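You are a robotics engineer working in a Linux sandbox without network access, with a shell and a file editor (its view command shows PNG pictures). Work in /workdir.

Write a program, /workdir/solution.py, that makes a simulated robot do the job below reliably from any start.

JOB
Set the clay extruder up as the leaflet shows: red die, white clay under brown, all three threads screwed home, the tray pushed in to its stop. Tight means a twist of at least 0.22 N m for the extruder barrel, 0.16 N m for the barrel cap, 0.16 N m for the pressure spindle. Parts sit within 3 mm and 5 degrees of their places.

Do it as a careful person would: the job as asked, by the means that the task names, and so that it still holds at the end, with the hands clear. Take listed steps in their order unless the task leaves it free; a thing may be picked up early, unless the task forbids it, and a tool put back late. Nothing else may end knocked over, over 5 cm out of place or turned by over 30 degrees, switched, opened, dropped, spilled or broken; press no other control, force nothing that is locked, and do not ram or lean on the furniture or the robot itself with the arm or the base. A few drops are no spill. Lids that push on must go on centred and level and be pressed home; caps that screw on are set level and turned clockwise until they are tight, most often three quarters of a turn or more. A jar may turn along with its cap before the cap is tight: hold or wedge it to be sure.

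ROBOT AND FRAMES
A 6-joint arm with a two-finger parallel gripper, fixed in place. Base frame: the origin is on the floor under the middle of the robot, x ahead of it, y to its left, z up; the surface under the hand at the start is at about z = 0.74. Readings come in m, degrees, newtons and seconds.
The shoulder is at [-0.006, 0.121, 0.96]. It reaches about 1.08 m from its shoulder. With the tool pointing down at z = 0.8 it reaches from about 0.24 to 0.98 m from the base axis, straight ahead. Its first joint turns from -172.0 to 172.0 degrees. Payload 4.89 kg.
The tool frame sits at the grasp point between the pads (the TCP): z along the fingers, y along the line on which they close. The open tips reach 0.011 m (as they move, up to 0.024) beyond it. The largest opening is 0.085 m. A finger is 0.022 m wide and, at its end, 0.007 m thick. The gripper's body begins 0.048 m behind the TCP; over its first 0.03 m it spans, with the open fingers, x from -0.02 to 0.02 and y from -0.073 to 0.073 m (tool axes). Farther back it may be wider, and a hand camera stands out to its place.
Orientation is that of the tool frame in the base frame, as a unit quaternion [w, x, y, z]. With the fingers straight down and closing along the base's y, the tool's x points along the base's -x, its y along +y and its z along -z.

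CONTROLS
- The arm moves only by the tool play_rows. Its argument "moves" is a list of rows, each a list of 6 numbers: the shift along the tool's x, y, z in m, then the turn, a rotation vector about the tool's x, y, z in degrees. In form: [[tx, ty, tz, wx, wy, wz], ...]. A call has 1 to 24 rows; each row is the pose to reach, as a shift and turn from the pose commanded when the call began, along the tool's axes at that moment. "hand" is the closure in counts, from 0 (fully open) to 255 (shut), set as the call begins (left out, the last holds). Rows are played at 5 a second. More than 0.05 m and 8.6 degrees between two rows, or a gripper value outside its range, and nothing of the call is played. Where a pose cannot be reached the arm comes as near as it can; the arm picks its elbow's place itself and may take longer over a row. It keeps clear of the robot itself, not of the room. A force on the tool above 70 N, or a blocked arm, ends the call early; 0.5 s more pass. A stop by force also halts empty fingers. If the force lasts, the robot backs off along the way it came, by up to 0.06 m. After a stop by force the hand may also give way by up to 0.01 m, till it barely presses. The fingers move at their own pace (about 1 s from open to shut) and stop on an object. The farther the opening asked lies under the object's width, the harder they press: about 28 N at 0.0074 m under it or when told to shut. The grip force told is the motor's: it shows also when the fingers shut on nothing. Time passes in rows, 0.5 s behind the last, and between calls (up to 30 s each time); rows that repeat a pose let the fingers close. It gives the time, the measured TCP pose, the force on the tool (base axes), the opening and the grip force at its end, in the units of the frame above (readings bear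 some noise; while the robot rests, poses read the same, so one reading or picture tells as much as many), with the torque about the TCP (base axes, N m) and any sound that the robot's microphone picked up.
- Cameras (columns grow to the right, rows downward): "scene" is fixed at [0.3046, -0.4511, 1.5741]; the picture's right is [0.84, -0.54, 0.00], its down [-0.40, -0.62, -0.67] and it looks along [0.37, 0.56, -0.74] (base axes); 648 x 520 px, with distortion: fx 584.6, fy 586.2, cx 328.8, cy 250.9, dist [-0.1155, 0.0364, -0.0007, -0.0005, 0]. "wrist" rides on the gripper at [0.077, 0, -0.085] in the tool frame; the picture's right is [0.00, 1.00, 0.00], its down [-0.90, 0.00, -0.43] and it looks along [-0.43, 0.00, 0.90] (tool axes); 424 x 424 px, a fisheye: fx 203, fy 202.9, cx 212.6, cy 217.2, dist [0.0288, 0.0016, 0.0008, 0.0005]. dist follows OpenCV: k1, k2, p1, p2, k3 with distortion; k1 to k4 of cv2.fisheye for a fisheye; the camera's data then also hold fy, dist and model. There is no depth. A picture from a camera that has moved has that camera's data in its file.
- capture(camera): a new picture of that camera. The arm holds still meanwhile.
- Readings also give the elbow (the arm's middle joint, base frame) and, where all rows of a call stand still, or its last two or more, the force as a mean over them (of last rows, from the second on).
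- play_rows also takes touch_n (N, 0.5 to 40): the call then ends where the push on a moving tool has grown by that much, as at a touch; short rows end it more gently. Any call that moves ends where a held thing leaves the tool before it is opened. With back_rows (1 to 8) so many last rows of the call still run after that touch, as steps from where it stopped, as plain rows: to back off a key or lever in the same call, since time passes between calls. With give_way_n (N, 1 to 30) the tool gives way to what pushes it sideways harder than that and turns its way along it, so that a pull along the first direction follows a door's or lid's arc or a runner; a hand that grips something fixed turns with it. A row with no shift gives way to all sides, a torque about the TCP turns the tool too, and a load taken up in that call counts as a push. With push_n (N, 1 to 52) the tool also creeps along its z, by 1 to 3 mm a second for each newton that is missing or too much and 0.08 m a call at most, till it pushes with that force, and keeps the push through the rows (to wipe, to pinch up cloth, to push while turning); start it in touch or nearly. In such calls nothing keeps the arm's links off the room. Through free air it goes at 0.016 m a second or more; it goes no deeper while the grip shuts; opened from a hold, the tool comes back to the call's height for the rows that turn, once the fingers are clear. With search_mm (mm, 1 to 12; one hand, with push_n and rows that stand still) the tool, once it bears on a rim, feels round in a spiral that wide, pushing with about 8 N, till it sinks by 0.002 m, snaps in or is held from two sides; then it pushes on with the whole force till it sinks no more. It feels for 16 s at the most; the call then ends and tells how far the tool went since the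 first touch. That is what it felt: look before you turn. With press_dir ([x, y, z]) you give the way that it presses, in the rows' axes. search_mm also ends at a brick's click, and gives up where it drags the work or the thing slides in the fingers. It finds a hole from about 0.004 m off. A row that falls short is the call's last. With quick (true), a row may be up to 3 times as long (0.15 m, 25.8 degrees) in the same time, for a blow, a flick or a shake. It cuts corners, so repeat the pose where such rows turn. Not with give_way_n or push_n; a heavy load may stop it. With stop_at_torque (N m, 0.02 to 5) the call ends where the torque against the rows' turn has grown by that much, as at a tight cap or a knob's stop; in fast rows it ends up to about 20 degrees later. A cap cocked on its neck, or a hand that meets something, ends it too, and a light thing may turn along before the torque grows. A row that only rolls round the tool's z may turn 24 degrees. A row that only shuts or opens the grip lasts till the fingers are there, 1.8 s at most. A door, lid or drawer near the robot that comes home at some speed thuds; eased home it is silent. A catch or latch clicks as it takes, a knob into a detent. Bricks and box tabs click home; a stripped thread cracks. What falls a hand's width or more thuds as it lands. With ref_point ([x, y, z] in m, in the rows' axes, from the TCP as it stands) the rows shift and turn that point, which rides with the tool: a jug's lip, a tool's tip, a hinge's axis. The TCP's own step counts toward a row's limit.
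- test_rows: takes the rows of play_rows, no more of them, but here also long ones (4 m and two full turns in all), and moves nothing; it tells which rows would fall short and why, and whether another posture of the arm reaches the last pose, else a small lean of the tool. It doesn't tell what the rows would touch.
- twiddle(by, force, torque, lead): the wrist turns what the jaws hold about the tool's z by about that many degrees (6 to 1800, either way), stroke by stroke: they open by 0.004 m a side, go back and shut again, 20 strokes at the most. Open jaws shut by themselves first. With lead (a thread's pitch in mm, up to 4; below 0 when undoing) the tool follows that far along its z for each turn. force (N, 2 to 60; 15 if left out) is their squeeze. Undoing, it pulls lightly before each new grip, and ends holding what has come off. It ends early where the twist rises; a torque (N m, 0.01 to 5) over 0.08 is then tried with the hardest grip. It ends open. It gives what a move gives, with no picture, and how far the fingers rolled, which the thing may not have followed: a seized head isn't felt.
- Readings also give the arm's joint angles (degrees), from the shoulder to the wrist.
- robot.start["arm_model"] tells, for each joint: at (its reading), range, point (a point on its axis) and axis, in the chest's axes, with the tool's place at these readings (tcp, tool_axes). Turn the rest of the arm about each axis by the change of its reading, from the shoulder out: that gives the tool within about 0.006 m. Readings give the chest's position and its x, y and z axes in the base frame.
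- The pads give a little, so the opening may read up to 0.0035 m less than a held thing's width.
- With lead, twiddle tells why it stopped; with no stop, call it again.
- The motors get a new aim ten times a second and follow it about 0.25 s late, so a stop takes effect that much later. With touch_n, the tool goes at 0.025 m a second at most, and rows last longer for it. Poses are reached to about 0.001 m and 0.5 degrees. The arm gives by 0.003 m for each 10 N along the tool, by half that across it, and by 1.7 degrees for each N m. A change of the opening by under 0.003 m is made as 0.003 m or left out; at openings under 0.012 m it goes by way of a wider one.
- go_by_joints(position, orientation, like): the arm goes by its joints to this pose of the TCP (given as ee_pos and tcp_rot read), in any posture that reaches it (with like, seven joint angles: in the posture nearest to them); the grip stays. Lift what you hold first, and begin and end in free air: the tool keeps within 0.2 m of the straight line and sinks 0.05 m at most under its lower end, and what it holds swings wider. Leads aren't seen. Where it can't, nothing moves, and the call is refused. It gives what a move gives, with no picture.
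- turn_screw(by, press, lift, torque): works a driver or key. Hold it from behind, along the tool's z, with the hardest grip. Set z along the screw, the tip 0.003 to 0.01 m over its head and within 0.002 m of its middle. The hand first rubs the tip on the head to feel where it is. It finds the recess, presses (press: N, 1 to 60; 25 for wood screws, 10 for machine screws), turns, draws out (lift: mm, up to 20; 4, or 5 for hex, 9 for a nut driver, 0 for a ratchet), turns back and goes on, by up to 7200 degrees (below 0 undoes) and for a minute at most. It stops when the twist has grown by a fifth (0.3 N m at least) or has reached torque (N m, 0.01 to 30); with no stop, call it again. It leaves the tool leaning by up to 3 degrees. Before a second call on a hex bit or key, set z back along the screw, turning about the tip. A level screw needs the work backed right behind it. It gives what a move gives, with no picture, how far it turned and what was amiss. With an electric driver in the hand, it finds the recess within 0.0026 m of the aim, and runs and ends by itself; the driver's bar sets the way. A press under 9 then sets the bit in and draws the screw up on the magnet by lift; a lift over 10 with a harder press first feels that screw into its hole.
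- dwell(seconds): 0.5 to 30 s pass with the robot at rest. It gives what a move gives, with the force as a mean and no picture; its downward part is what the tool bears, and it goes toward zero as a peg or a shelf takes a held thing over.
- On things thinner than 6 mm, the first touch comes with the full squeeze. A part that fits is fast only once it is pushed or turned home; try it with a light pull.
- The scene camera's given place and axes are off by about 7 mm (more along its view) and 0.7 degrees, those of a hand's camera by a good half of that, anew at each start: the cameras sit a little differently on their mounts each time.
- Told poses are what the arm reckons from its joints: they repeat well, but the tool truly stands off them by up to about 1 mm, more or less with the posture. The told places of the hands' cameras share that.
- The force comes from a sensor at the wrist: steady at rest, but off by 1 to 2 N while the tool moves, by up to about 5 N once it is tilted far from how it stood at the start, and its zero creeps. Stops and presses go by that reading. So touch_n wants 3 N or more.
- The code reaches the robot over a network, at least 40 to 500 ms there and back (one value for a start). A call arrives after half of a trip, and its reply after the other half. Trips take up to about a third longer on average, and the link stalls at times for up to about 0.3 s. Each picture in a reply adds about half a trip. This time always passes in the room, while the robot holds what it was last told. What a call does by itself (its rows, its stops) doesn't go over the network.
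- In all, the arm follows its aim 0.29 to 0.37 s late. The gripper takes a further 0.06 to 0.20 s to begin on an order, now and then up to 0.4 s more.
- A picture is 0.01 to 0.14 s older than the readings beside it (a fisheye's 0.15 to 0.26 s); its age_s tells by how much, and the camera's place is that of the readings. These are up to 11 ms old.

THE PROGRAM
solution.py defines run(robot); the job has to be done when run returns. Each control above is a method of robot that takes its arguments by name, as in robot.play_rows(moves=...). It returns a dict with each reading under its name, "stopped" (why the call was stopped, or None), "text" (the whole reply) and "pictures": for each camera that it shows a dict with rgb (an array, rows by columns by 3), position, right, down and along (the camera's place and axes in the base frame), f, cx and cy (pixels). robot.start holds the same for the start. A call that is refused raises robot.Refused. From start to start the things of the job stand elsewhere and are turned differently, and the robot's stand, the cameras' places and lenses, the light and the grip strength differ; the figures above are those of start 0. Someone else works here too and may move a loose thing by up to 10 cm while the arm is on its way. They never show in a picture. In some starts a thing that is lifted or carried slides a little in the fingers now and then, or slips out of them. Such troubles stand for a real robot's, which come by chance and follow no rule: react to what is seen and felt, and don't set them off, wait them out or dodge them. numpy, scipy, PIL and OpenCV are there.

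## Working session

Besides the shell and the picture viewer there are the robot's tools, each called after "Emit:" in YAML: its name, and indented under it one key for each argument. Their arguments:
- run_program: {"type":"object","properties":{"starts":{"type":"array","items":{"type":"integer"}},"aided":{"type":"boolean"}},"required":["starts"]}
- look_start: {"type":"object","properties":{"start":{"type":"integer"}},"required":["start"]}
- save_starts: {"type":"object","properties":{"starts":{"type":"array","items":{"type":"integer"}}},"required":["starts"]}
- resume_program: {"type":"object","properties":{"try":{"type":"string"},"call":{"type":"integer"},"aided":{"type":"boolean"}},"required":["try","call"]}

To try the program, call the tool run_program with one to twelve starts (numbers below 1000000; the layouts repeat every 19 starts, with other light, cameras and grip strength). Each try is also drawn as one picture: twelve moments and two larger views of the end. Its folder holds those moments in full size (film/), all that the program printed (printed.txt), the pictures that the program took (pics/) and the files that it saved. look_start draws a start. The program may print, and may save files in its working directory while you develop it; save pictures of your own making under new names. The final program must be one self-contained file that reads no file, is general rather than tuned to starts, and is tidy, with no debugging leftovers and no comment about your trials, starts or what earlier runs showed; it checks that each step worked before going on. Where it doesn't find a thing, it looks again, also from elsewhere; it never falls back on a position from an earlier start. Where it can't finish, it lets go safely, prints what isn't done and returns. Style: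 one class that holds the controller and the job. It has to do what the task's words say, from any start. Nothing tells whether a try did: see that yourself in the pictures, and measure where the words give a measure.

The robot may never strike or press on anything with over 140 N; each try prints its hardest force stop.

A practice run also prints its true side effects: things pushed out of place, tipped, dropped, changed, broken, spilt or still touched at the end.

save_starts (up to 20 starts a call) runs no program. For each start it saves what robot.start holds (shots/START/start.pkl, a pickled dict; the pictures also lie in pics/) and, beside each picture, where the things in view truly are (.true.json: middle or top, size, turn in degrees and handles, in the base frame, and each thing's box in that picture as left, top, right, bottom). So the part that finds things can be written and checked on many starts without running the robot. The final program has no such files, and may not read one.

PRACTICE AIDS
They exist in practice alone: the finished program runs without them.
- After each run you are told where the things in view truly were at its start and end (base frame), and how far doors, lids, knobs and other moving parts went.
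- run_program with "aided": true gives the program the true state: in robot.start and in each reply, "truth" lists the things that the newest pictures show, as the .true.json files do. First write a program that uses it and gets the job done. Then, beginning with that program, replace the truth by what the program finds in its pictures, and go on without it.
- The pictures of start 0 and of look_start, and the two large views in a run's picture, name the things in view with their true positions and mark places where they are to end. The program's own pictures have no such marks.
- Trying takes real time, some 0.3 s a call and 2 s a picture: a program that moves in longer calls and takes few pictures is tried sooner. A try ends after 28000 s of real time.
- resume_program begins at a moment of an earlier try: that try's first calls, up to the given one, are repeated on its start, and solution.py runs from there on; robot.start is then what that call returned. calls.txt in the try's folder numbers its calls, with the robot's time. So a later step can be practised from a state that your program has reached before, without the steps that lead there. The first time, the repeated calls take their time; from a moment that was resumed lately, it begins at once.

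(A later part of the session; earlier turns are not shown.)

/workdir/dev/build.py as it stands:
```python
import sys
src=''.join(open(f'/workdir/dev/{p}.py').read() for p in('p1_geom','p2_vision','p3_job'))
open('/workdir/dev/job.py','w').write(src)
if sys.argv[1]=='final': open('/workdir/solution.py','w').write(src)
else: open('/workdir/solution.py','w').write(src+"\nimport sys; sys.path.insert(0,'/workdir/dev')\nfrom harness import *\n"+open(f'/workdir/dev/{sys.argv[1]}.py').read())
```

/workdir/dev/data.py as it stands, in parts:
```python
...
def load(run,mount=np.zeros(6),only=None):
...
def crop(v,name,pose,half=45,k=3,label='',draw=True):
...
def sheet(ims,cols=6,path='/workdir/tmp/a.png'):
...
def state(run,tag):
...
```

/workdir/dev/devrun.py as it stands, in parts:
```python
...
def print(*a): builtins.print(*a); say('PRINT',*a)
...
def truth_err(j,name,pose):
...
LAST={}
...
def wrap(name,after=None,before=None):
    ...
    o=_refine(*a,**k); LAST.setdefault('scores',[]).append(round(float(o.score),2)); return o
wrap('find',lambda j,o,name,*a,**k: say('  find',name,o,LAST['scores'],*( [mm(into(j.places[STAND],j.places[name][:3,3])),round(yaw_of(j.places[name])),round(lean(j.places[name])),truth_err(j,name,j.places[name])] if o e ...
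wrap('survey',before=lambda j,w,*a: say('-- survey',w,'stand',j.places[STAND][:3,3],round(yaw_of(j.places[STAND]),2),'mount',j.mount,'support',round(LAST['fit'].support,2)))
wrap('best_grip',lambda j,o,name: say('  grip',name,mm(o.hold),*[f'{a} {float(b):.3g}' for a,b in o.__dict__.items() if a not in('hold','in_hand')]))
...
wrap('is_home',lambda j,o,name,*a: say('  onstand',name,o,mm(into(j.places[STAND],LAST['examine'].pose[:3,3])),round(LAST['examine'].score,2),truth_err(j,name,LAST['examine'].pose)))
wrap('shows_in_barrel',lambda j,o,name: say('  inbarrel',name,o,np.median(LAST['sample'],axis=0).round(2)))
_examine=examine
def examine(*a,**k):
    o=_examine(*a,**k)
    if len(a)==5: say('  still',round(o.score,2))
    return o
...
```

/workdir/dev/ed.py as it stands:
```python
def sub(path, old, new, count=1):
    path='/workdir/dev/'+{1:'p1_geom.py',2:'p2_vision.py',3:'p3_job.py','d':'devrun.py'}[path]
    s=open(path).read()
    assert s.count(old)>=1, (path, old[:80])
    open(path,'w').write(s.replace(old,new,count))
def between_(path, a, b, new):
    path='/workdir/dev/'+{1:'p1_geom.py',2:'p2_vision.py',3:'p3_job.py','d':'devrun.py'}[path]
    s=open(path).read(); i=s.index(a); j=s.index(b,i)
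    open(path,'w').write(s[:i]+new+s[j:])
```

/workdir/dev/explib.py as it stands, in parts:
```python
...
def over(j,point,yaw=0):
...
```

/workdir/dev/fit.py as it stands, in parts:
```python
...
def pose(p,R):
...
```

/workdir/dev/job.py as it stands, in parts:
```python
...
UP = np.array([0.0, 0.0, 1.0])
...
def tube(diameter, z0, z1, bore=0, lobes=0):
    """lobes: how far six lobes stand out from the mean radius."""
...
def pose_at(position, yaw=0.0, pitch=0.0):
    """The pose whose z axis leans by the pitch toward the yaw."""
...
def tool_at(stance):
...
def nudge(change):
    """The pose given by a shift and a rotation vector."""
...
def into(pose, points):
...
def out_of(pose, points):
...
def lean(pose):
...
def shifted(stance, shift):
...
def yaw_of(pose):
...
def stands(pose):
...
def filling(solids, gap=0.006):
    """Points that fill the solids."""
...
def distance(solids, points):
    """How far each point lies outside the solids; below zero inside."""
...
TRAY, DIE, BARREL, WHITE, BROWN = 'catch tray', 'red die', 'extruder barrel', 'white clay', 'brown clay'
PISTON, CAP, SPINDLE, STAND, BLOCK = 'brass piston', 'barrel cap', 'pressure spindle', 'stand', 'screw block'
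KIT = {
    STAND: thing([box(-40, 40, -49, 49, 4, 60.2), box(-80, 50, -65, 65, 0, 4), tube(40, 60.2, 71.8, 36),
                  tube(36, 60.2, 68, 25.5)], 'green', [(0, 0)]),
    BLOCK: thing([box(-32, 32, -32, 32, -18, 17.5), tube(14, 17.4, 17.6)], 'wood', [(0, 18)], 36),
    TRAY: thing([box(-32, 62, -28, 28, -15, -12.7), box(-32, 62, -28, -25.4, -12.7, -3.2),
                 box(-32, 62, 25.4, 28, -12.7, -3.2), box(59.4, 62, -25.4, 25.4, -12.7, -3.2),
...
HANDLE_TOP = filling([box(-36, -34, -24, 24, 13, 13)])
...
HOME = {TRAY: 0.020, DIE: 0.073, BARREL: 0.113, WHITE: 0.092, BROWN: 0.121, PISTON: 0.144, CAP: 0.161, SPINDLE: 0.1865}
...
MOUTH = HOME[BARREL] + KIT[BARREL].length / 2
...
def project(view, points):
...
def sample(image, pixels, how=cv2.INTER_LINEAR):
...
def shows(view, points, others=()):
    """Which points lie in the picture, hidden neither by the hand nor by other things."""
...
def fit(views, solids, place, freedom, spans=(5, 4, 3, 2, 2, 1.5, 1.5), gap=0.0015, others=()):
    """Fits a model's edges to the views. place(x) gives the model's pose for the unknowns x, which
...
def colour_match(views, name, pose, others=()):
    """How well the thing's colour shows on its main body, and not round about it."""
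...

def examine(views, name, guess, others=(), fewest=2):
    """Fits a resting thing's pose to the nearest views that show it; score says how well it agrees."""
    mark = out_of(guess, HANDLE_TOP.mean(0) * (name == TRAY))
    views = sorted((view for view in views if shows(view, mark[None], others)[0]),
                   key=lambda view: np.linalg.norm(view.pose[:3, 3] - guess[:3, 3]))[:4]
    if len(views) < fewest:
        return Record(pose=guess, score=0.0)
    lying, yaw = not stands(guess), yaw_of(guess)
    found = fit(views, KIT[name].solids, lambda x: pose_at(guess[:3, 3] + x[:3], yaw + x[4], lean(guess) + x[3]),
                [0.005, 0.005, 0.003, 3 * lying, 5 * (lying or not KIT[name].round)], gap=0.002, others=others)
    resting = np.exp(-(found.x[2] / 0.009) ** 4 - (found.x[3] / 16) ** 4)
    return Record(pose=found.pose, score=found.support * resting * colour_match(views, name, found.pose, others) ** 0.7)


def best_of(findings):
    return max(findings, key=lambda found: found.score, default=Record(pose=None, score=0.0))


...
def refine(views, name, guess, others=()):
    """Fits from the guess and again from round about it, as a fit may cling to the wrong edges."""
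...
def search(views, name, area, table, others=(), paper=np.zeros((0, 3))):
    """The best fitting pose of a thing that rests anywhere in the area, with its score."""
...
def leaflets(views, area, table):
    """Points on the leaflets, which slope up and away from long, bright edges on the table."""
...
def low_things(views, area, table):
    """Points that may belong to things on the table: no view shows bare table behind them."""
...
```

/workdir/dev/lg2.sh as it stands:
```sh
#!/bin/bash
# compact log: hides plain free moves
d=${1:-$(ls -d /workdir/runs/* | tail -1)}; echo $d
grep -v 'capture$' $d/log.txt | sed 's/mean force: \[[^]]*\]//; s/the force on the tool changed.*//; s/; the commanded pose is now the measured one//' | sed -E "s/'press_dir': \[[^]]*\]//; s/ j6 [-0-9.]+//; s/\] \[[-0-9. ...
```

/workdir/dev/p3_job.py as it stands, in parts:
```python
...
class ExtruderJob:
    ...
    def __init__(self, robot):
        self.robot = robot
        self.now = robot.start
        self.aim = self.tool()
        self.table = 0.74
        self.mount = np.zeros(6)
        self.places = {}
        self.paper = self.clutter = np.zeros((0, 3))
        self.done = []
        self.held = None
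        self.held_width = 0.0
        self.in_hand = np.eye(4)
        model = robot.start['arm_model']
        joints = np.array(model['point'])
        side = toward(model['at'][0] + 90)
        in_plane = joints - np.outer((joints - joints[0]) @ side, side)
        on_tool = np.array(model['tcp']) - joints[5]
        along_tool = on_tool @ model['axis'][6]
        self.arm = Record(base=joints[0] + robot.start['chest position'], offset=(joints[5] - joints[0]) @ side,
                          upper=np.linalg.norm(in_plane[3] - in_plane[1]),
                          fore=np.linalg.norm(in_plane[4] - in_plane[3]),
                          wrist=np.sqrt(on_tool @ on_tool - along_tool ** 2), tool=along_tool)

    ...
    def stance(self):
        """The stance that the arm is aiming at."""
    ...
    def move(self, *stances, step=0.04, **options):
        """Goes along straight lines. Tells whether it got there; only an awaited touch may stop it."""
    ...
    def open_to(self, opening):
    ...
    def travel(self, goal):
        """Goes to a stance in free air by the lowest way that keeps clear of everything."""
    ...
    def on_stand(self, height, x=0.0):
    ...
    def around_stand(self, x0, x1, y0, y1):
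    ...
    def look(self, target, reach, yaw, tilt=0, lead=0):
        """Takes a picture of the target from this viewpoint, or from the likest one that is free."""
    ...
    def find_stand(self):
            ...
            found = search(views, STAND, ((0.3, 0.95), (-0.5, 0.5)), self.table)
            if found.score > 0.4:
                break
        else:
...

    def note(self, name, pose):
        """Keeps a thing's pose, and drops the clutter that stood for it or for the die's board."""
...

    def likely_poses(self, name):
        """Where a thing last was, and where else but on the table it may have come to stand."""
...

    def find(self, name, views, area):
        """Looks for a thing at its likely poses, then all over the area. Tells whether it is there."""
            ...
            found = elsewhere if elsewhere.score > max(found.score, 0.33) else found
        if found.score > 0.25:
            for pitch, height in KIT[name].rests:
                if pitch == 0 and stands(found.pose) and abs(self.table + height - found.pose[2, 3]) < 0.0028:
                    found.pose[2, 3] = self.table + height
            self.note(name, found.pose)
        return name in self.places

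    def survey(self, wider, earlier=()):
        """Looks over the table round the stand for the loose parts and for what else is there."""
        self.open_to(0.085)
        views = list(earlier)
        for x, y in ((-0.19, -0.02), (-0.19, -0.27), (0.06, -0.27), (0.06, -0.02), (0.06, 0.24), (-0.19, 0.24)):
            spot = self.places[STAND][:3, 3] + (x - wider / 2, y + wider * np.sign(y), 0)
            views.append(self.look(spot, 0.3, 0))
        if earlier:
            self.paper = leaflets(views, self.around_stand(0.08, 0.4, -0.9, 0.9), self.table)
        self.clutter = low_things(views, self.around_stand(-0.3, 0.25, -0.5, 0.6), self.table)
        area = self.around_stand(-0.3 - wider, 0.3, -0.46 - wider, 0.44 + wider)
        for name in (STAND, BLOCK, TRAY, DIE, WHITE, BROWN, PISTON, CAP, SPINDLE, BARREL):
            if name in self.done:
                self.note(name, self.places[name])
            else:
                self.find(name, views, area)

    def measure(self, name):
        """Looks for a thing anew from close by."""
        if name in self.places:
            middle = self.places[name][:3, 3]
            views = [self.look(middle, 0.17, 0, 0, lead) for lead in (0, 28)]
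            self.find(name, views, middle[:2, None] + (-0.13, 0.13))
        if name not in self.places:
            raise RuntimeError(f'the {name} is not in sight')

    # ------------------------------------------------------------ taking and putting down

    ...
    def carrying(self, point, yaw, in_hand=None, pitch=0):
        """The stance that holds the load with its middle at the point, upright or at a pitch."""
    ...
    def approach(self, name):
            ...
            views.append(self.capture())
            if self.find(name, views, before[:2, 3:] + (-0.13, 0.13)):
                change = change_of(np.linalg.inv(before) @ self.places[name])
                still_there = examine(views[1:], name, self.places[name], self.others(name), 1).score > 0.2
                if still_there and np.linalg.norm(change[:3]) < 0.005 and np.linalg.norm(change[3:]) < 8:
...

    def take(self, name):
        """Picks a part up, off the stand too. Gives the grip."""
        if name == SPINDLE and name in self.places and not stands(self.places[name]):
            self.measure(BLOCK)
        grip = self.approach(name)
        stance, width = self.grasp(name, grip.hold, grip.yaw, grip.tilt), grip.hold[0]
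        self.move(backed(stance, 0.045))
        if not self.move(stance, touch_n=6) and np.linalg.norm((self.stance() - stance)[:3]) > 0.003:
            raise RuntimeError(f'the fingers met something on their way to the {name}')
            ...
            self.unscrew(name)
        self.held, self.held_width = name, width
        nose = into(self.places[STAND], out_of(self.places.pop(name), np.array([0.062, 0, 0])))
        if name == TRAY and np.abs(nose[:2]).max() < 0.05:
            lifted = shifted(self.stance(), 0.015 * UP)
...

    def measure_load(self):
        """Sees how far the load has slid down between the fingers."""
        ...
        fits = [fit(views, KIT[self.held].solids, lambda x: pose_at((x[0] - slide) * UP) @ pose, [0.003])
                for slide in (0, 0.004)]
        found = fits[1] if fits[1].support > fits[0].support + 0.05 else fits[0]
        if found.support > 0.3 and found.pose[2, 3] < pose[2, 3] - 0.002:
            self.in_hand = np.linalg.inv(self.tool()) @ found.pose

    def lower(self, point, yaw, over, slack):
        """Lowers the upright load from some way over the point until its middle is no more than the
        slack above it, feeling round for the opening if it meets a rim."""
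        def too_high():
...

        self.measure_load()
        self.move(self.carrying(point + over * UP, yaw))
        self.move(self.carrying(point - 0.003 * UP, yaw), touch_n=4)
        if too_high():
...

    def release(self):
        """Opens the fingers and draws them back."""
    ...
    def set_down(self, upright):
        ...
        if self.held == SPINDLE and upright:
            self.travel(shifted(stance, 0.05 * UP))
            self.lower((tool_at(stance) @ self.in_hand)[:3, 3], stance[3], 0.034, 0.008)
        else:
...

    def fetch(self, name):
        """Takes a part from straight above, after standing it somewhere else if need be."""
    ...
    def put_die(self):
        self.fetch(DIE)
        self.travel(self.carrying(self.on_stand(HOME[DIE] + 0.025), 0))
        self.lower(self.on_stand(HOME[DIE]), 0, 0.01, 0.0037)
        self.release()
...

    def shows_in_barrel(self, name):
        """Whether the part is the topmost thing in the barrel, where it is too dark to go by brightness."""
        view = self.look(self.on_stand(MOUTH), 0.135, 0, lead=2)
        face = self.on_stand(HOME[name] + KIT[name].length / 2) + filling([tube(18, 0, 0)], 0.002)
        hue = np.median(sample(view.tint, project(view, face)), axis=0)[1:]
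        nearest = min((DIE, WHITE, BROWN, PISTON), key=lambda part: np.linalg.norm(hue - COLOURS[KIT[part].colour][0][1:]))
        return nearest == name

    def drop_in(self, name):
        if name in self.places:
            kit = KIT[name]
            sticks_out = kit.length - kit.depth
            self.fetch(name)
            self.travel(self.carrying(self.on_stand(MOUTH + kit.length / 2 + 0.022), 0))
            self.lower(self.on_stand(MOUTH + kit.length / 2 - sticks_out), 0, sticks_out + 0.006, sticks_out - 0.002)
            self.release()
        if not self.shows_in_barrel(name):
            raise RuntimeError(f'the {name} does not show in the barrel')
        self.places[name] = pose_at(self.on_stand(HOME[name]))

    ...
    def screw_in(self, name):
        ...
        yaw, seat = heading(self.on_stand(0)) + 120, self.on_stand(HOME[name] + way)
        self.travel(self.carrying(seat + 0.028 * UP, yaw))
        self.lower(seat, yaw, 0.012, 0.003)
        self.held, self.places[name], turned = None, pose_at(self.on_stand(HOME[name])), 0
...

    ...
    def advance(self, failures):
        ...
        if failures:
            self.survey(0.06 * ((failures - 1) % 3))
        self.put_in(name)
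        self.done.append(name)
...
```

View /workdir/tmp/a.png

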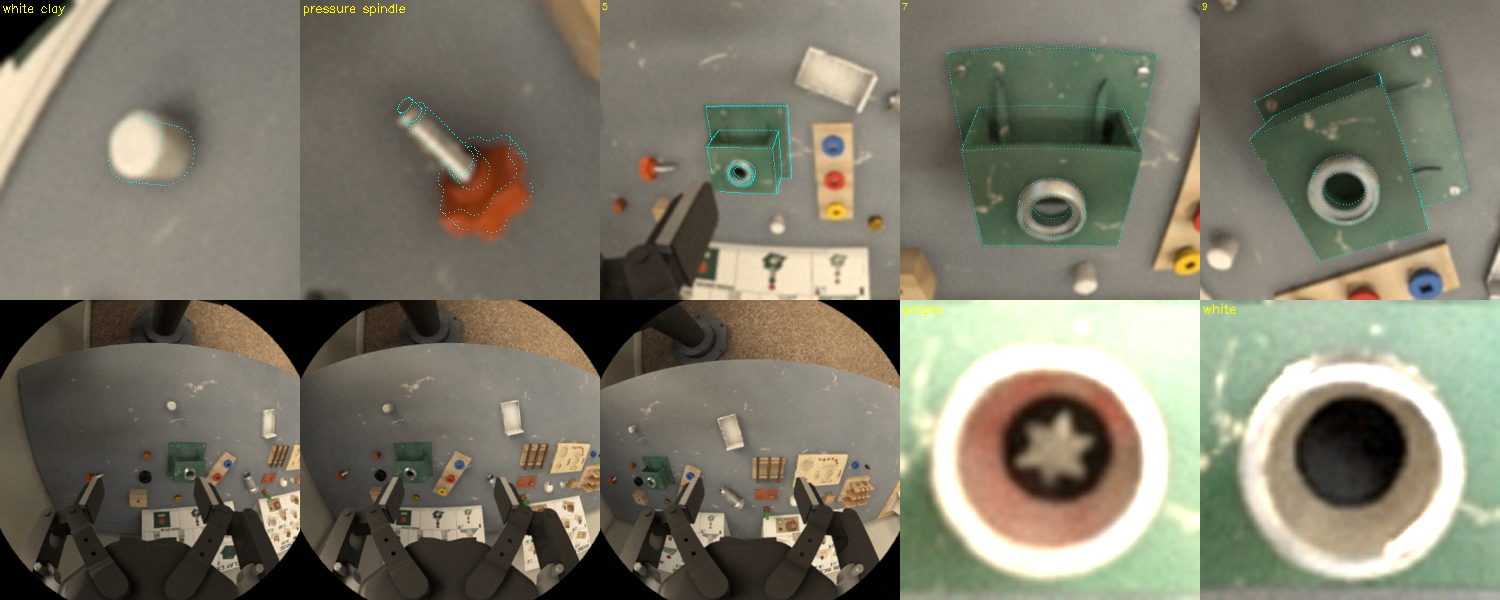

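```bash
cd /workdir && export OMP_NUM_THREADS=1 && dev/lg2.sh runs/021_start10 | sed -n '/===== white/,/===== brown/p' | cut -c1-170; cat > dev/t27.py <<'EOF'
from data import *
import os
for run in sorted(os.path.basename(d) for d in glob.glob('/workdir/runs/02[01]_*')+glob.glob('/workdir/runs/019_*')):
    L=open(f'/workdir/runs/{run}/log.txt').read().split('\n'); i=[k for k,l in enumerate(L) if l.startswith('-- survey 0 ')][0]
    caps=[int(l.split()[0]) for l in L[:i] if l.endswith('capture')]; after=[int(l.split()[0]) for l in L[i:] if l.endswith('capture')][:6]
    j=state(run,'catchtra'); V,T=load(run,np.zeros(6),caps[:2]+caps[-8:]+after); over,close,sur=V[:2],V[2:10],V[10:]
    S=j.places[STAND]; mid=S[:3,3]; f=search(over,STAND,((0.3,0.95),(-0.5,0.5)),0.74)
    out=[run,round(f.score,2),np.round((f.pose[:3,3]-mid)[:2]*1000),round(yaw_of(S),2)]
    def place(x):
        for v in V: v.pose=v.told@nudge(j.mount+x[4:])
        return pose_at(mid+x[:3],yaw_of(S)+x[3])
    o=fit(close+sur,KIT[STAND].solids,place,[.01,.01,.002,5]+[.004]*3+[.4]*3,spans=(5,4,3,3,2,2,1.5,1.5),gap=.0025)
    out+=['->',round(yaw_of(o.pose),2),np.round(o.x[:3]*1000,1),np.round(o.x[4:7]*1000,1),o.x[7:].round(2),round(o.support,2)]
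    hs=[]
    for name in (WHITE,BROWN,PISTON):
        k=[k for k,l in enumerate(L) if 'inbarrel '+name in l]
        if k:
            v=load(run,j.mount,[int(L[k[0]-1].split()[0])])[0][0]
            hs.append(np.median(sample(v.tint,project(v,j.on_stand(MOUTH)+filling([tube(24,0,0)],0.002))),0)[1:].round(2))
    print(*out,*hs)
EOF
cd dev; python3 t27.py
```

```text
===== white clay
-- take white clay
  grip white clay [25.  0.] yaw -60 tilt 0 opening 0.047 upright 1 ready 1 cost 0.692
  find white clay True [0.57] [ 22.9 100.   10.5] 0 0 err [-0.1 -0.6 -3.4] ang 0
  still 0.54
141 play 3 {'touch_n': 6} t 382.8 [0.7881, 0.1251, 0.7706] F [0.0, -0.3, 0.1] w 0.0476 0.0
142 play 2 {'hand': 225} t 384.5 [0.7881, 0.1251, 0.7707] F [0.0, -0.2, 0.1] w 0.0252 24.9 
  load white clay 0.0 0.84 at [  0.1  -0.1 199.4] err [ 0.9  0.4 -4.5] ang 0
147 play 2 {'touch_n': 4} t 393.0 [0.7656, 0.0259, 0.927] F [-0.5, -0.3, 0.5] w 0.0252 24.9 stopped in row 2: 
  lowered white clay off [0.5 0.4 0.3]
  inbarrel white clay True [-1.63  0.07  0.06]
===== brown clay
019_start0 0.48 [ 2. -3.] 0.02 -> 0.1 [-0.  0. -0.] [ 0.5 -0.1  0.2] [ 0.   -0.15 -0.06] 0.77 [0.07 0.06] [0.5  0.25] [0.3  0.98]
019_start2 0.59 [-3.  1.] -0.63 -> 0.08 [-0.1  0.1 -0.2] [-0.6  0.2  0.6] [ 0.11  0.34 -0.44] 0.73 [0.09 0.1 ] [0.51 0.34] [0.27 1.  ]
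019_start3 0.6 [9. 1.] 0.1 -> -0.02 [-0.   0.   0.1] [0.6 0.7 0.4] [ 0.22 -0.21  0.06] 0.76 [0.06 0.05] [0.46 0.27] [0.29 1.06]
019_start6 0.54 [-0. -2.] 0.43 -> -0.06 [ 0.1 -0.2 -0. ] [ 0.3  0.2 -0. ] [ 0.06 -0.25  0.48] 0.79
020_start15 0.59 [ 1. -1.] 0.13 -> 0.2 [-0. -0.  0.] [0.2 0.4 0.2] [ 0.14 -0.07  0.07] 0.82 [0.07 0.06] [0.48 0.25] [0.26 0.97]
020_start4 0.59 [-1. -3.] -0.78 -> 0.1 [-0.1  0.2  0. ] [-1.   0.1  0.1] [ 0.03  0.51 -0.62] 0.83 [0.06 0.07] [0.48 0.33] [0.26 1.01]
020_start5 0.61 [-5. -4.] -0.28 -> 0.07 [-0.1  0.1  0.1] [-0.4  0.3  0.1] [ 0.1   0.21 -0.21] 0.79 [0.08 0.1 ] [0.51 0.28] [0.3  1.09]
020_start6 0.54 [-0. -1.] -0.07 -> -0.02 [ 0. -0. -0.] [0.  0.2 0.1] [ 0.06 -0.   -0.01] 0.78 [0.1  0.09] [0.55 0.32] [0.28 1.05]
020_start7 0.54 [ 1. -2.] -0.35 -> -0.08 [-0.   0.   0.1] [-0.3  0.5  0.2] [ 0.13  0.14 -0.15] 0.8
020_start8 0.57 [-1.  2.] 0.19 -> -0.01 [-0.  -0.1  0. ] [-0.1 -0.3 -0.1] [-0.08 -0.04  0.24] 0.77 [0.07 0.08] [0.52 0.34] [0.26 1.  ]
021_start10 0.58 [-4.  0.] -0.15 -> -0.01 [-0.   0.   0.1] [0.7 0.2 0.1] [ 0.06 -0.16 -0.17] 0.83 [0.08 0.06] [0.47 0.32] [0.26 0.98]
021_start11 0.6 [-1. -6.] -1.12 -> 0.1 [-0.2  0.3 -0.1] [-0.5 -0.1  0.3] [ 0.02  0.46 -0.95] 0.75 [0.27 0.12] [0.5  0.25] [0.33 1.26]
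021_start12 0.33 [ 1. -3.] 0.39 -> -0.05 [ 0.  -0.1 -0.1] [0.3 0.2 0.2] [ 0.07 -0.19  0.33] 0.79 [0.11 0.1 ] [0.41 0.22] [0.29 0.97]
021_start5 0.6 [-5. -4.] -0.21 -> 0.12 [-0.   0.1 -0. ] [-0.2  0.3  0.1] [ 0.1   0.13 -0.19] 0.79 [0.08 0.09] [0.49 0.3 ] [0.29 1.09]
021_start7 0.54 [ 1. -2.] -0.05 -> -0.08 [ 0.  -0.  -0.1] [0.2 0.3 0.1] [ 0.11 -0.07  0.01] 0.82 [0.12 0.11] [0.52 0.32] [0.3  1.12]
021_start9 0.61 [-3.  0.] 0.47 -> 0.06 [-0.  -0.1  0. ] [0.4 0.2 0.2] [ 0.07 -0.23  0.28] 0.83 [0.11 0.1 ] [0.52 0.32] [0.27 0.98]
```

```bash
cd /workdir/dev && python3 - <<'EOF'
from ed import *
between_(2,"def examine(","def best_of(",'''def examine(views, name, guess, others=(), fewest=2, settled=False):
    """Fits a resting thing's pose to the nearest views that show it; score says how well it agrees.
    A settled thing keeps the height and pitch of the guess."""
    mark = out_of(guess, HANDLE_TOP.mean(0) * (name == TRAY))
    views = sorted((view for view in views if shows(view, mark[None], others)[0]),
                   key=lambda view: np.linalg.norm(view.pose[:3, 3] - guess[:3, 3]))[:4]
    if len(views) < fewest:
        return Record(pose=guess, score=0.0)
    lying, free, yaw = not stands(guess), not settled, yaw_of(guess)
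    found = fit(views, KIT[name].solids, lambda x: pose_at(guess[:3, 3] + x[:3], yaw + x[4], lean(guess) + x[3]),
                [0.005, 0.005, 0.003 * free, 3 * lying * free, 5 * (lying or not KIT[name].round)],
                gap=0.002, others=others)
    resting = np.exp(-(found.x[2] / 0.009) ** 4 - (found.x[3] / 16) ** 4)
    colour = colour_match(views, name, found.pose, others)
    return Record(pose=found.pose, score=found.support * resting * colour ** 0.7)


''')
between_(3,"            if found.score > 0.4:\n                break","    def note(",'''            if found.score > 0.25:
                break
        else:
            raise RuntimeError('the stand is not in sight')
        middle, yaw = np.r_[found.pose[:2, 3], self.table], yaw_of(found.pose)
        self.places = {STAND: pose_at(middle, yaw)}
        self.paper = leaflets(views, self.around_stand(0.08, 0.4, -0.9, 0.9), self.table)
        close = [self.look(self.on_stand(0.06, -0.015), *where, lead=8) for where in (
            (0.18, 0, 30), (0.18, 70, 15), (0.18, 135, 0), (0.23, 70, -15),
            (0.23, -70, -15), (0.18, -140, 0), (0.18, -70, 15), (0.18, 0, 0))]
        wide = self.overlook(0)

        def place(x):
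            for view in views + close + wide:
                view.pose = view.told @ nudge(self.mount + x[4:])
            return pose_at(middle + x[:3], yaw + x[3])

        found = fit(close + wide, KIT[STAND].solids, place, [0.01, 0.01, 0.002, 5] + [0.004] * 3 + [0.4] * 3,
                    spans=(12, 10, 8, 6, 5, 4, 3, 3, 2, 2, 1.5, 1.5), gap=0.0025)
        if found.support < 0.55:
            raise RuntimeError('the stand does not show clearly')
        self.places[STAND], self.table, self.mount = found.pose, found.pose[2, 3], self.mount + found.x[4:]
        views += close[-1:] + wide
        self.paper = leaflets(views, self.around_stand(0.08, 0.4, -0.9, 0.9), self.table)
        self.done = [STAND]
        self.take_stock(views, 0)

    def overlook(self, wider):
        """Pictures of the table round the stand."""
        self.open_to(0.085)
        spots = ((-0.19, -0.02), (-0.19, -0.27), (0.06, -0.27), (0.06, -0.02), (0.06, 0.24), (-0.19, 0.24))
        return [self.look(self.on_stand(0) + (x - wider / 2, y + wider * np.sign(y), 0), 0.3, 0) for x, y in spots]

''')
between_(3,"    def find(self","    # ------------------------------------------------------------ taking",'''    def settled(self, name, pose, views):
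        """The pose set to the thing's height and pitch of rest, unless it may lie on the stand."""
        kit = KIT[name]
        footprint = into(self.places[STAND], out_of(pose, kit.points)) * (1, 1, 0)
        for pitch, height in kit.rests if distance(KIT[STAND].solids, footprint).min() > 0 else ():
            if abs(lean(pose) - pitch) < 8 and abs(self.table + height - pose[2, 3]) < 0.007:
                resting = pose_at([*pose[:2, 3], self.table + height], yaw_of(pose), pitch)
                return examine(views, name, resting, self.others(name), settled=True).pose
        return pose

    def find(self, name, views, area):
        """Looks for a thing at its likely poses, then all over the area, and notes it if it is
        surely there. Gives the best finding in any case."""
        others, guesses = self.others(name), self.likely_poses(name)
        self.places.pop(name, None)
        likely = best_of([])
        for guess in guesses:
            if likely.score < 0.5:
                likely = best_of([likely, refine(views, name, guess, others)])
        elsewhere = search(views, name, area, self.table, others, self.paper) if likely.score < 0.5 else likely
        found = likely if likely.score > 0.25 and elsewhere.score < 0.33 else best_of([likely, elsewhere])
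        if found.score > (0.25 if found is likely else 0.33):
            self.note(name, self.settled(name, found.pose, views))
        return found

    def inspect(self, name, point):
        """Looks for a thing from close by."""
        views = [self.look(point, 0.17, 0, 0, lead) for lead in (0, 28)]
        self.find(name, views, point[:2, None] + (-0.13, 0.13))

    def take_stock(self, views, wider):
        """Finds the loose parts and what else lies about, and has a closer look where it is in doubt."""
        self.clutter = low_things(views, self.around_stand(-0.3, 0.25, -0.5, 0.6), self.table)
        for name in self.done:
            self.note(name, self.places[name])
        area = self.around_stand(-0.3 - wider, 0.3, -0.46 - wider, 0.44 + wider)
        loose = (BLOCK, TRAY, DIE, WHITE, BROWN, PISTON, CAP, SPINDLE, BARREL)
        findings = {name: self.find(name, views, area) for name in loose if name not in self.done}
        for name, found in findings.items():
            if name not in self.places and found.score > 0.1:
                with suppress(RuntimeError):
                    self.inspect(name, found.pose[:3, 3])

''')
sub(3,"""            if self.find(name, views, before[:2, 3:] + (-0.13, 0.13)):
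""","""            self.find(name, views, before[:2, 3:] + (-0.13, 0.13))
            if name in self.places:
""")
sub(3,"""        if name == SPINDLE and name in self.places and not stands(self.places[name]):
            self.measure(BLOCK)
""","""        if name == SPINDLE and name in self.places and not stands(self.places[name]):
            if BLOCK in self.places:
                self.inspect(BLOCK, self.places[BLOCK][:3, 3])
            if BLOCK not in self.places:
                raise RuntimeError(f'the {BLOCK} is not in sight')
""")
sub(3,"""        self.held, self.held_width = name, width
""","""        self.held, self.held_width = name, width
        self.handled.add(name)
""")
sub(3,"""        self.done = []
""","""        self.done = []
        self.handled = set()
""")
sub(3,"""                for slide in (0, 0.004)]
        found = fits[1] if fits[1].support > fits[0].support + 0.05 else fits[0]
""","""                for slide in (0, 0.004, 0.008, 0.012)]
        found = max(fits, key=lambda each: each.support + 10 * each.pose[2, 3])
""")
sub(3,'''    def lower(self, point, yaw, over, slack):
        """Lowers the upright load from some way over the point until its middle is no more than the
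        slack above it, feeling round for the opening if it meets a rim."""''','''    def lower(self, point, yaw, over, slack):
        """Brings the upright load some way over the point and lowers it until its middle is no more
        than the slack above it, feeling round for the opening if it meets a rim."""''')
sub(3,"""        self.measure_load()
        self.move(self.carrying(point + over * UP, yaw))
""","""        self.travel(self.carrying(point + over * UP, yaw))
        self.measure_load()
""")
sub(3,"""            self.travel(shifted(stance, 0.05 * UP))
            self.lower((tool_at(stance) @ self.in_hand)[:3, 3], stance[3], 0.034, 0.008)""","""            self.lower((tool_at(stance) @ self.in_hand)[:3, 3], stance[3], 0.05, 0.008)""")
sub(3,"""        self.travel(self.carrying(self.on_stand(HOME[DIE] + 0.025), 0))
        self.lower(self.on_stand(HOME[DIE]), 0, 0.01, 0.0037)""","""        self.lower(self.on_stand(HOME[DIE]), 0, 0.025, 0.0037)""")
between_(3,"    def shows_in_barrel(","        if not self.shows_in_barrel(name):",'''    def shows_in_barrel(self, name):
        """Whether the part is the topmost thing in the barrel, whose walls take on its hue."""
        view = self.look(self.on_stand(MOUTH), 0.135, 0, lead=2)
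        tints = sample(view.tint, project(view, self.on_stand(MOUTH) + filling([tube(24, 0, 0)], 0.002)))
        reddish, yellowish = np.percentile(tints[:, 1], 70), np.median(tints[:, 2])
        if yellowish > 0.7:
            return name == PISTON
        return name == (WHITE if reddish < 0.22 else BROWN)

    def drop_in(self, name):
        """A part that was in the hand and is nowhere about may have fallen in already."""
        if name in self.places or name not in self.handled:
            kit = KIT[name]
            sticks_out = kit.length - kit.depth
            self.fetch(name)
            self.lower(self.on_stand(MOUTH + kit.length / 2 - sticks_out), 0, sticks_out + 0.022, sticks_out - 0.002)
            self.release()
''')
sub(3,"""        self.travel(self.carrying(seat + 0.028 * UP, yaw))
        self.lower(seat, yaw, 0.012, 0.003)""","""        self.lower(seat, yaw, 0.03, 0.003)""")
sub(3,"""            self.survey(0.06 * ((failures - 1) % 3))
""","""            wider = 0.06 * ((failures - 1) % 3)
            self.take_stock(self.overlook(wider), wider)
""")
sub('d',"wrap('survey',before=lambda j,w,*a:","wrap('take_stock',before=lambda j,v,w:")
sub('d',"say('  find',name,o,LAST['scores']","say('  find',name,name in j.places,LAST['scores']")
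sub('d',"truth_err(j,name,j.places[name])] if o else []","truth_err(j,name,j.places[name])] if name in j.places else []")
sub('d',"np.median(LAST['sample'],axis=0).round(2)","np.percentile(LAST['sample'][:,1],70).round(2),np.median(LAST['sample'][:,2]).round(2)")
sub('d',"if len(a)==5:","if len(a)==5 and a[4]==1:")
EOF
cd .. && python3 dev/build.py e5 && export OMP_NUM_THREADS=1 && cat > dev/t28.py <<'EOF'
from data import *
import os
for run in sorted(os.path.basename(d) for d in glob.glob('/workdir/runs/021_*')+glob.glob('/workdir/runs/019_start[023]')):
    L=open(f'/workdir/runs/{run}/log.txt').read().split('\n'); j=state(run,'catchtra'); hs=[]
    for name in (WHITE,BROWN,PISTON):
        k=[k for k,l in enumerate(L) if 'inbarrel '+name in l]
        v=load(run,j.mount,[int(L[k[0]-1].split()[0])])[0][0]; t=sample(v.tint,project(v,j.on_stand(MOUTH)+filling([tube(24,0,0)],0.002)))
        hs.append(np.r_[np.percentile(t[:,1],[70,85]),np.median(t[:,2])].round(2))
    print(run,*hs)
EOF
cd dev; python3 t28.py
```

```text
019_start0 [0.07 0.09 0.06] [0.59 0.66 0.25] [0.31 0.32 0.98]
019_start2 [0.1  0.11 0.1 ] [0.56 0.58 0.34] [0.29 0.29 1.  ]
019_start3 [0.07 0.09 0.05] [0.58 0.61 0.27] [0.3  0.31 1.06]
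021_start10 [0.08 0.09 0.06] [0.52 0.54 0.32] [0.29 0.36 0.98]
021_start11 [0.32 0.39 0.12] [0.6  0.66 0.25] [0.34 0.35 1.26]
021_start12 [0.13 0.14 0.1 ] [0.58 0.61 0.22] [0.3  0.31 0.97]
021_start5 [0.09 0.1  0.09] [0.6  0.64 0.3 ] [0.3  0.32 1.09]
021_start7 [0.13 0.14 0.11] [0.6  0.65 0.32] [0.32 0.35 1.12]
021_start9 [0.13 0.14 0.1 ] [0.54 0.57 0.32] [0.29 0.34 0.98]
```

```bash
cd /workdir/dev && python3 - <<'EOF'
from ed import *
sub(3,"""        if yellowish > 0.7:
            return name == PISTON
        return name == (WHITE if reddish < 0.22 else BROWN)
""","""        return name == (PISTON if yellowish > 0.7 else BROWN if reddish > 0.4 else DIE if reddish > 0.22 else WHITE)
""")
EOF
cd .. && python3 dev/build.py e5
```

```text
(no output)
```

Emit:
run_program:
  starts: [11,13,14,16,17,18]
  aided: true

```text
start 11: the program ran to its end; ended at 935 s after 302 calls; force stops 0; side effects: none; picture: runs/022_start11/film.png
truly, at the start (base frame, m): star die middle [0.757, 0.166, 0.762], turned -87.0 degrees; white clay roll middle [0.863, 0.064, 0.754], turned -171.0 degrees; brown clay roll middle [0.849, -0.279, 0.754], turned 93.0 degrees; brass piston middle [0.863, 0.244, 0.748], turned 91.0 degrees; catch tray middle [0.592, 0.164, 0.755], turned 158.0 degrees; extruder barrel middle [0.636, 0.294, 0.762], turned -108.0 degrees; barrel cap middle [0.647, -0.287, 0.75], turned -41.0 degrees; pressure spindle middle [0.745, -0.136, 0.761], turned 4.0 degrees
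truly, at the end (base frame, m): catch tray middle [0.704, 0.025, 0.76], turned -90.0 degrees; extruder barrel middle [0.715, 0.025, 0.853], turned 158.0 degrees; barrel cap middle [0.715, 0.025, 0.901], turned 107.0 degrees; pressure spindle middle [0.715, 0.025, 0.927], turned 122.0 degrees; square die middle [0.693, 0.163, 0.762], turned -87.0 degrees; die board middle [0.757, 0.166, 0.749], turned -87.0 degrees; coil die middle [0.821, 0.17, 0.762], turned -87.0 degrees
Trouble with the catch tray: the catch tray slipped out of the fingers
Trouble with the catch tray: the catch tray is not in sight
Trouble with the extruder barrel: the extruder barrel slipped out of the fingers
The extruder is set up. True

start 13: the program ran to its end; ended at 748 s after 213 calls; force stops 0; side effects: none; picture: runs/022_start13/film.png
truly, at the start (base frame, m): star die middle [0.693, 0.204, 0.762], turned -118.0 degrees; white clay roll middle [0.635, -0.145, 0.754], turned -99.0 degrees; brown clay roll middle [0.527, -0.05, 0.754], turned -121.0 degrees; brass piston middle [0.848, 0.107, 0.748], turned -110.0 degrees; catch tray middle [0.864, 0.389, 0.755], turned -14.0 degrees; extruder barrel middle [0.705, 0.347, 0.762], turned -146.0 degrees; barrel cap middle [0.814, 0.017, 0.75], turned 119.0 degrees; pressure spindle middle [0.592, -0.024, 0.761], turned -14.0 degrees
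truly, at the end (base frame, m): catch tray middle [0.654, 0.075, 0.76], turned -90.0 degrees; extruder barrel middle [0.665, 0.075, 0.853], turned 167.0 degrees; barrel cap middle [0.665, 0.075, 0.901], turned -120.0 degrees; pressure spindle middle [0.665, 0.075, 0.927], turned 119.0 degrees; square die middle [0.636, 0.234, 0.762], turned -118.0 degrees; die board middle [0.693, 0.204, 0.749], turned -118.0 degrees; coil die middle [0.75, 0.174, 0.762], turned -118.0 degrees
The extruder is set up. True

start 14: the program ran to its end; ended at 726 s after 217 calls; force stops 0; side effects: none; picture: runs/022_start14/film.png
truly, at the start (base frame, m): star die middle [0.568, 0.054, 0.762], turned -76.0 degrees; white clay roll middle [0.591, -0.25, 0.754], turned -12.0 degrees; brown clay roll middle [0.413, -0.142, 0.754], turned -66.0 degrees; brass piston middle [0.588, -0.201, 0.748], turned 81.0 degrees; catch tray middle [0.435, 0.158, 0.755], turned -94.0 degrees; extruder barrel middle [0.662, 0.17, 0.762], turned -171.0 degrees; barrel cap middle [0.68, -0.069, 0.75], turned 102.0 degrees; pressure spindle middle [0.484, -0.355, 0.761], turned 56.0 degrees; square die middle [0.506, 0.038, 0.762], turned -76.0 degrees; coil die middle [0.63, 0.07, 0.762], turned -76.0 degrees; die board middle [0.568, 0.054, 0.749], turned -76.0 degrees; screw block middle [0.71, -0.245, 0.758], turned -90.0 degrees; extruder leaflet middle [0.89, -0.079, 0.873], turned -89.0 degrees
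truly, at the end (base frame, m): catch tray middle [0.554, -0.075, 0.76], turned -90.0 degrees; extruder barrel middle [0.565, -0.075, 0.853], turned 92.0 degrees; barrel cap middle [0.565, -0.075, 0.901], turned -136.0 degrees; pressure spindle middle [0.565, -0.075, 0.927], turned -133.0 degrees; square die middle [0.506, 0.038, 0.762], turned -76.0 degrees; die board middle [0.568, 0.054, 0.749], turned -76.0 degrees; coil die middle [0.63, 0.07, 0.762], turned -76.0 degrees
The extruder is set up. True

start 16: the program ran to its end; ended at 798 s after 238 calls; force stops 0; side effects: none; picture: runs/022_start16/film.png
truly, at the start (base frame, m): star die middle [0.71, 0.14, 0.762], turned -90.0 degrees; white clay roll middle [0.651, -0.156, 0.754], turned -64.0 degrees; brown clay roll middle [0.601, -0.154, 0.754], turned 6.0 degrees; brass piston middle [0.538, 0.063, 0.748], turned 6.0 degrees; catch tray middle [0.777, 0.034, 0.755], turned 134.0 degrees; extruder barrel middle [0.652, 0.228, 0.762], turned 89.0 degrees; barrel cap middle [0.809, -0.354, 0.75], turned -134.0 degrees; pressure spindle middle [0.631, 0.058, 0.757], turned 149.0 degrees; square die middle [0.646, 0.14, 0.762], turned -90.0 degrees; die board middle [0.71, 0.14, 0.749], turned -90.0 degrees; coil die middle [0.774, 0.14, 0.762], turned -90.0 degrees
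truly, at the end (base frame, m): catch tray middle [0.654, -0.025, 0.76], turned -90.0 degrees; extruder barrel middle [0.665, -0.025, 0.853], turned 100.0 degrees; barrel cap middle [0.665, -0.025, 0.901], turned 10.0 degrees; pressure spindle middle [0.665, -0.025, 0.927], turned -59.0 degrees; square die middle [0.646, 0.14, 0.762], turned -90.0 degrees; die board middle [0.71, 0.14, 0.749], turned -90.0 degrees; coil die middle [0.774, 0.14, 0.762], turned -90.0 degrees
Trouble with the red die: the red die slipped out of the fingers
The extruder is set up. True

start 17: the program ran to its end; ended at 742 s after 223 calls; force stops 0; side effects: none; picture: runs/022_start17/film.png
truly, at the start (base frame, m): star die middle [0.674, 0.14, 0.762], turned -88.0 degrees; white clay roll middle [0.757, -0.263, 0.754], turned -163.0 degrees; brown clay roll middle [0.536, 0.15, 0.754], turned -47.0 degrees; brass piston middle [0.64, -0.189, 0.748], turned 128.0 degrees; catch tray middle [0.639, 0.23, 0.755], turned -87.0 degrees; extruder barrel middle [0.76, -0.006, 0.762], turned -97.0 degrees; barrel cap middle [0.37, -0.108, 0.75], turned 42.0 degrees; pressure spindle middle [0.642, -0.279, 0.761], turned 39.0 degrees; screw block middle [0.76, -0.195, 0.758], turned -90.0 degrees; square die middle [0.61, 0.138, 0.762], turned -88.0 degrees; die board middle [0.674, 0.14, 0.749], turned -88.0 degrees; coil die middle [0.738, 0.142, 0.762], turned -88.0 degrees; extruder leaflet middle [0.936, -0.001, 0.873], turned -90.0 degrees
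truly, at the end (base frame, m): catch tray middle [0.604, -0.025, 0.76], turned -90.0 degrees; extruder barrel middle [0.615, -0.025, 0.853], turned 174.0 degrees; barrel cap middle [0.615, -0.025, 0.901], turned 171.0 degrees; pressure spindle middle [0.615, -0.025, 0.927], turned 155.0 degrees; square die middle [0.61, 0.138, 0.762], turned -88.0 degrees; die board middle [0.674, 0.14, 0.749], turned -88.0 degrees
The extruder is set up. True

start 18: the program ran to its end; ended at 390 s after 216 calls; force stops 0; side effects: none; picture: runs/022_start18/film.png
truly, at the start (base frame, m): star die middle [0.729, 0.105, 0.762], turned -74.0 degrees; white clay roll middle [0.866, 0.056, 0.754], turned -87.0 degrees; brown clay roll middle [0.677, -0.359, 0.754], turned 64.0 degrees; brass piston middle [0.612, -0.125, 0.748], turned -156.0 degrees; catch tray middle [0.663, 0.273, 0.755], turned 70.0 degrees; extruder barrel middle [0.852, 0.261, 0.762], turned 18.0 degrees; barrel cap middle [0.768, -0.332, 0.75], turned 17.0 degrees; pressure spindle middle [0.752, -0.178, 0.761], turned 77.0 degrees; square die middle [0.667, 0.087, 0.762], turned -74.0 degrees; die board middle [0.729, 0.105, 0.749], turned -74.0 degrees; coil die middle [0.79, 0.123, 0.762], turned -74.0 degrees; roof beam middle [0.682, 0.377, 0.759], turned 0.0 degrees; roof beam middle [0.682, 0.415, 0.759], turned 0.0 degrees; ribbed drying board middle [0.682, 0.415, 0.747], turned -90.0 degrees
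truly, at the end (base frame, m): star die middle [0.729, 0.105, 0.762], turned -74.0 degrees; white clay roll middle [0.866, 0.056, 0.754], turned -87.0 degrees; brown clay roll middle [0.677, -0.359, 0.754], turned 64.0 degrees; brass piston middle [0.612, -0.125, 0.748], turned -156.0 degrees; catch tray middle [0.663, 0.273, 0.755], turned 70.0 degrees; extruder barrel middle [0.852, 0.261, 0.762], turned 18.0 degrees; barrel cap middle [0.768, -0.332, 0.75], turned 17.0 degrees; pressure spindle middle [0.752, -0.178, 0.761], turned 77.0 degrees; square die middle [0.667, 0.087, 0.762], turned -74.0 degrees; die board middle [0.729, 0.105, 0.749], turned -74.0 degrees; roof beam middle [0.682, 0.377, 0.759], turned 0.0 degrees; coil die middle [0.79, 0.123, 0.762], turned -74.0 degrees; roof beam middle [0.682, 0.415, 0.759], turned 0.0 degrees; ribbed drying board middle [0.682, 0.415, 0.747], turned -90.0 degrees; roof beam middle [0.682, 0.453, 0.759], turned 0.0 degrees; flat roof middle [0.805, 0.415, 0.75], turned -90.0 degrees
Trouble with the stand: the stand does not show clearly
Trouble with the stand: the stand does not show clearly
Trouble with the stand: the stand does not show clearly
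Trouble with the stand: the stand does not show clearly
Trouble with the stand: the stand does not show clearly
Trouble with the stand: the stand does not show clearly
Not done: stand, catch tray, red die, extruder barrel, white clay, brown clay, brass piston, barrel cap, pressure spindle
```

```bash
cd /workdir; python3 dev/sum.py runs/022_* | awk '!s[$0]++' | cut -c1-150; export OMP_NUM_THREADS=1; cat > dev/t29.py <<'EOF'
from data import *
run='022_start18'; L=open(f'/workdir/runs/{run}/log.txt').read().split('\n'); i=[k for k,l in enumerate(L) if l.startswith('PRINT')][0]
caps=[int(l.split()[0]) for l in L[:i] if l.endswith('capture')]; V,T=load(run,np.zeros(6),caps); over,rest=V[:-14],V[-14:]
f=search(over,STAND,((0.3,0.95),(-0.5,0.5)),0.74); print(len(over),f.score,f.pose[:3,3],yaw_of(f.pose))
mid=np.r_[f.pose[:2,3],.74]
def place(x):
    for v in V: v.pose=v.told@nudge(x[4:])
    return pose_at(mid+x[:3],yaw_of(f.pose)+x[3])
o=fit(rest,KIT[STAND].solids,place,[.01,.01,.002,5]+[.004]*3+[.4]*3,spans=(12, 10, 8, 6, 5, 4, 3, 3, 2, 2, 1.5, 1.5),gap=.0025); print(o.x,o.support)
sheet([cv2.resize(crop(v,STAND,o.pose,110,2,str(v.n)),(330,330)) for v in [over[0]]+rest[:3]+rest[7:11]],4)
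EOF
cd dev; python3 t29.py
```

```text
## runs/022_start11 takes 14 grips 15 rolled 840 819 920 900 81
44 play 24  t 111.3 [0.4513, 0.055, 0.8032] j6 79.9 F [0.0,  ... stopped in row 22: the held thing left the tool; the commanded pose is now the measur
PRINT Trouble with the catch tray: the catch tray slipped out of the fingers
  find catch tray False [0.06, 0.05]
PRINT Trouble with the catch tray: the catch tray is not in sight
  find catch tray True [0.42, 0.0] [-315.5   69.1   15. ] -67 0 err [-12.9  31.9   0.3] ang 0
145 play 18  t 332.5 [0.5737, 0.1866, 0.895] j6 -46.5 F [-0. ... stopped in row 6: the held thing left the tool; the commanded pose is now the measure
PRINT Trouble with the extruder barrel: the extruder barrel slipped out of the fingers
  find extruder barrel False [0.11, 0.27, 0.09]
PRINT The extruder is set up. True
## runs/022_start13 takes 10 grips 11 rolled 838 813 920 900 80
## runs/022_start14 takes 10 grips 11 rolled 839 813 920 900 81
  load white clay -4.9 0.86 at [ -0.    0.  194.3] err [ 0.8 -0.3 -0.9] ang 0
  load brass piston -2.6 0.35 at [  0.3   0.2 191.3] err [ 0.1 -0.2  1.1] ang 0
  search touch: [-0.0012, -0.0006, 0.0001] stopped in row 4: it sank and bears again, or is held from two sid
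## runs/022_start16 takes 11 grips 11 rolled 896 0 790 920 900 62
65 play 13  t 156.1 [0.5357, 0.0626, 0.8434] j6 -17.9 F [0.5 ... stopped in row 6: the held thing left the tool; the commanded pose is now the measure
PRINT Trouble with the red die: the red die slipped out of the fingers
  load red die 0.0 0.19 at [ 0.3 -0.4 98.5] err [ 0.1  0.2 -1.6] ang 180
  load barrel cap -6.4 0.59 at [  0.7  -0.1 190.9] err [ 0.5  0.5 -1.2] ang 0
  load pressure spindle 0.0 0.19 at [ -0.1   0.2 228.8] err [ 0.7  1.8 -2.3] ang 0
## runs/022_start17 takes 10 grips 13 rolled 814 819 920 900 81
  find catch tray False [0.16, 0.11, 0.16]
## runs/022_start18 takes 0 grips 0 rolled
PRINT Trouble with the stand: the stand does not show clearly
PRINT Not done: stand, catch tray, red die, extruder barrel, white clay, brown clay, brass piston, barrel cap, pressure spindle
2 0.2667923612495319 [ 0.698 -0.026  0.743] -89.61589411940851
[ 0.006  0.002 -0.004 -0.196  0.004 -0.01   0.009 -2.442 -0.654  0.496] 0.210917444292569
```

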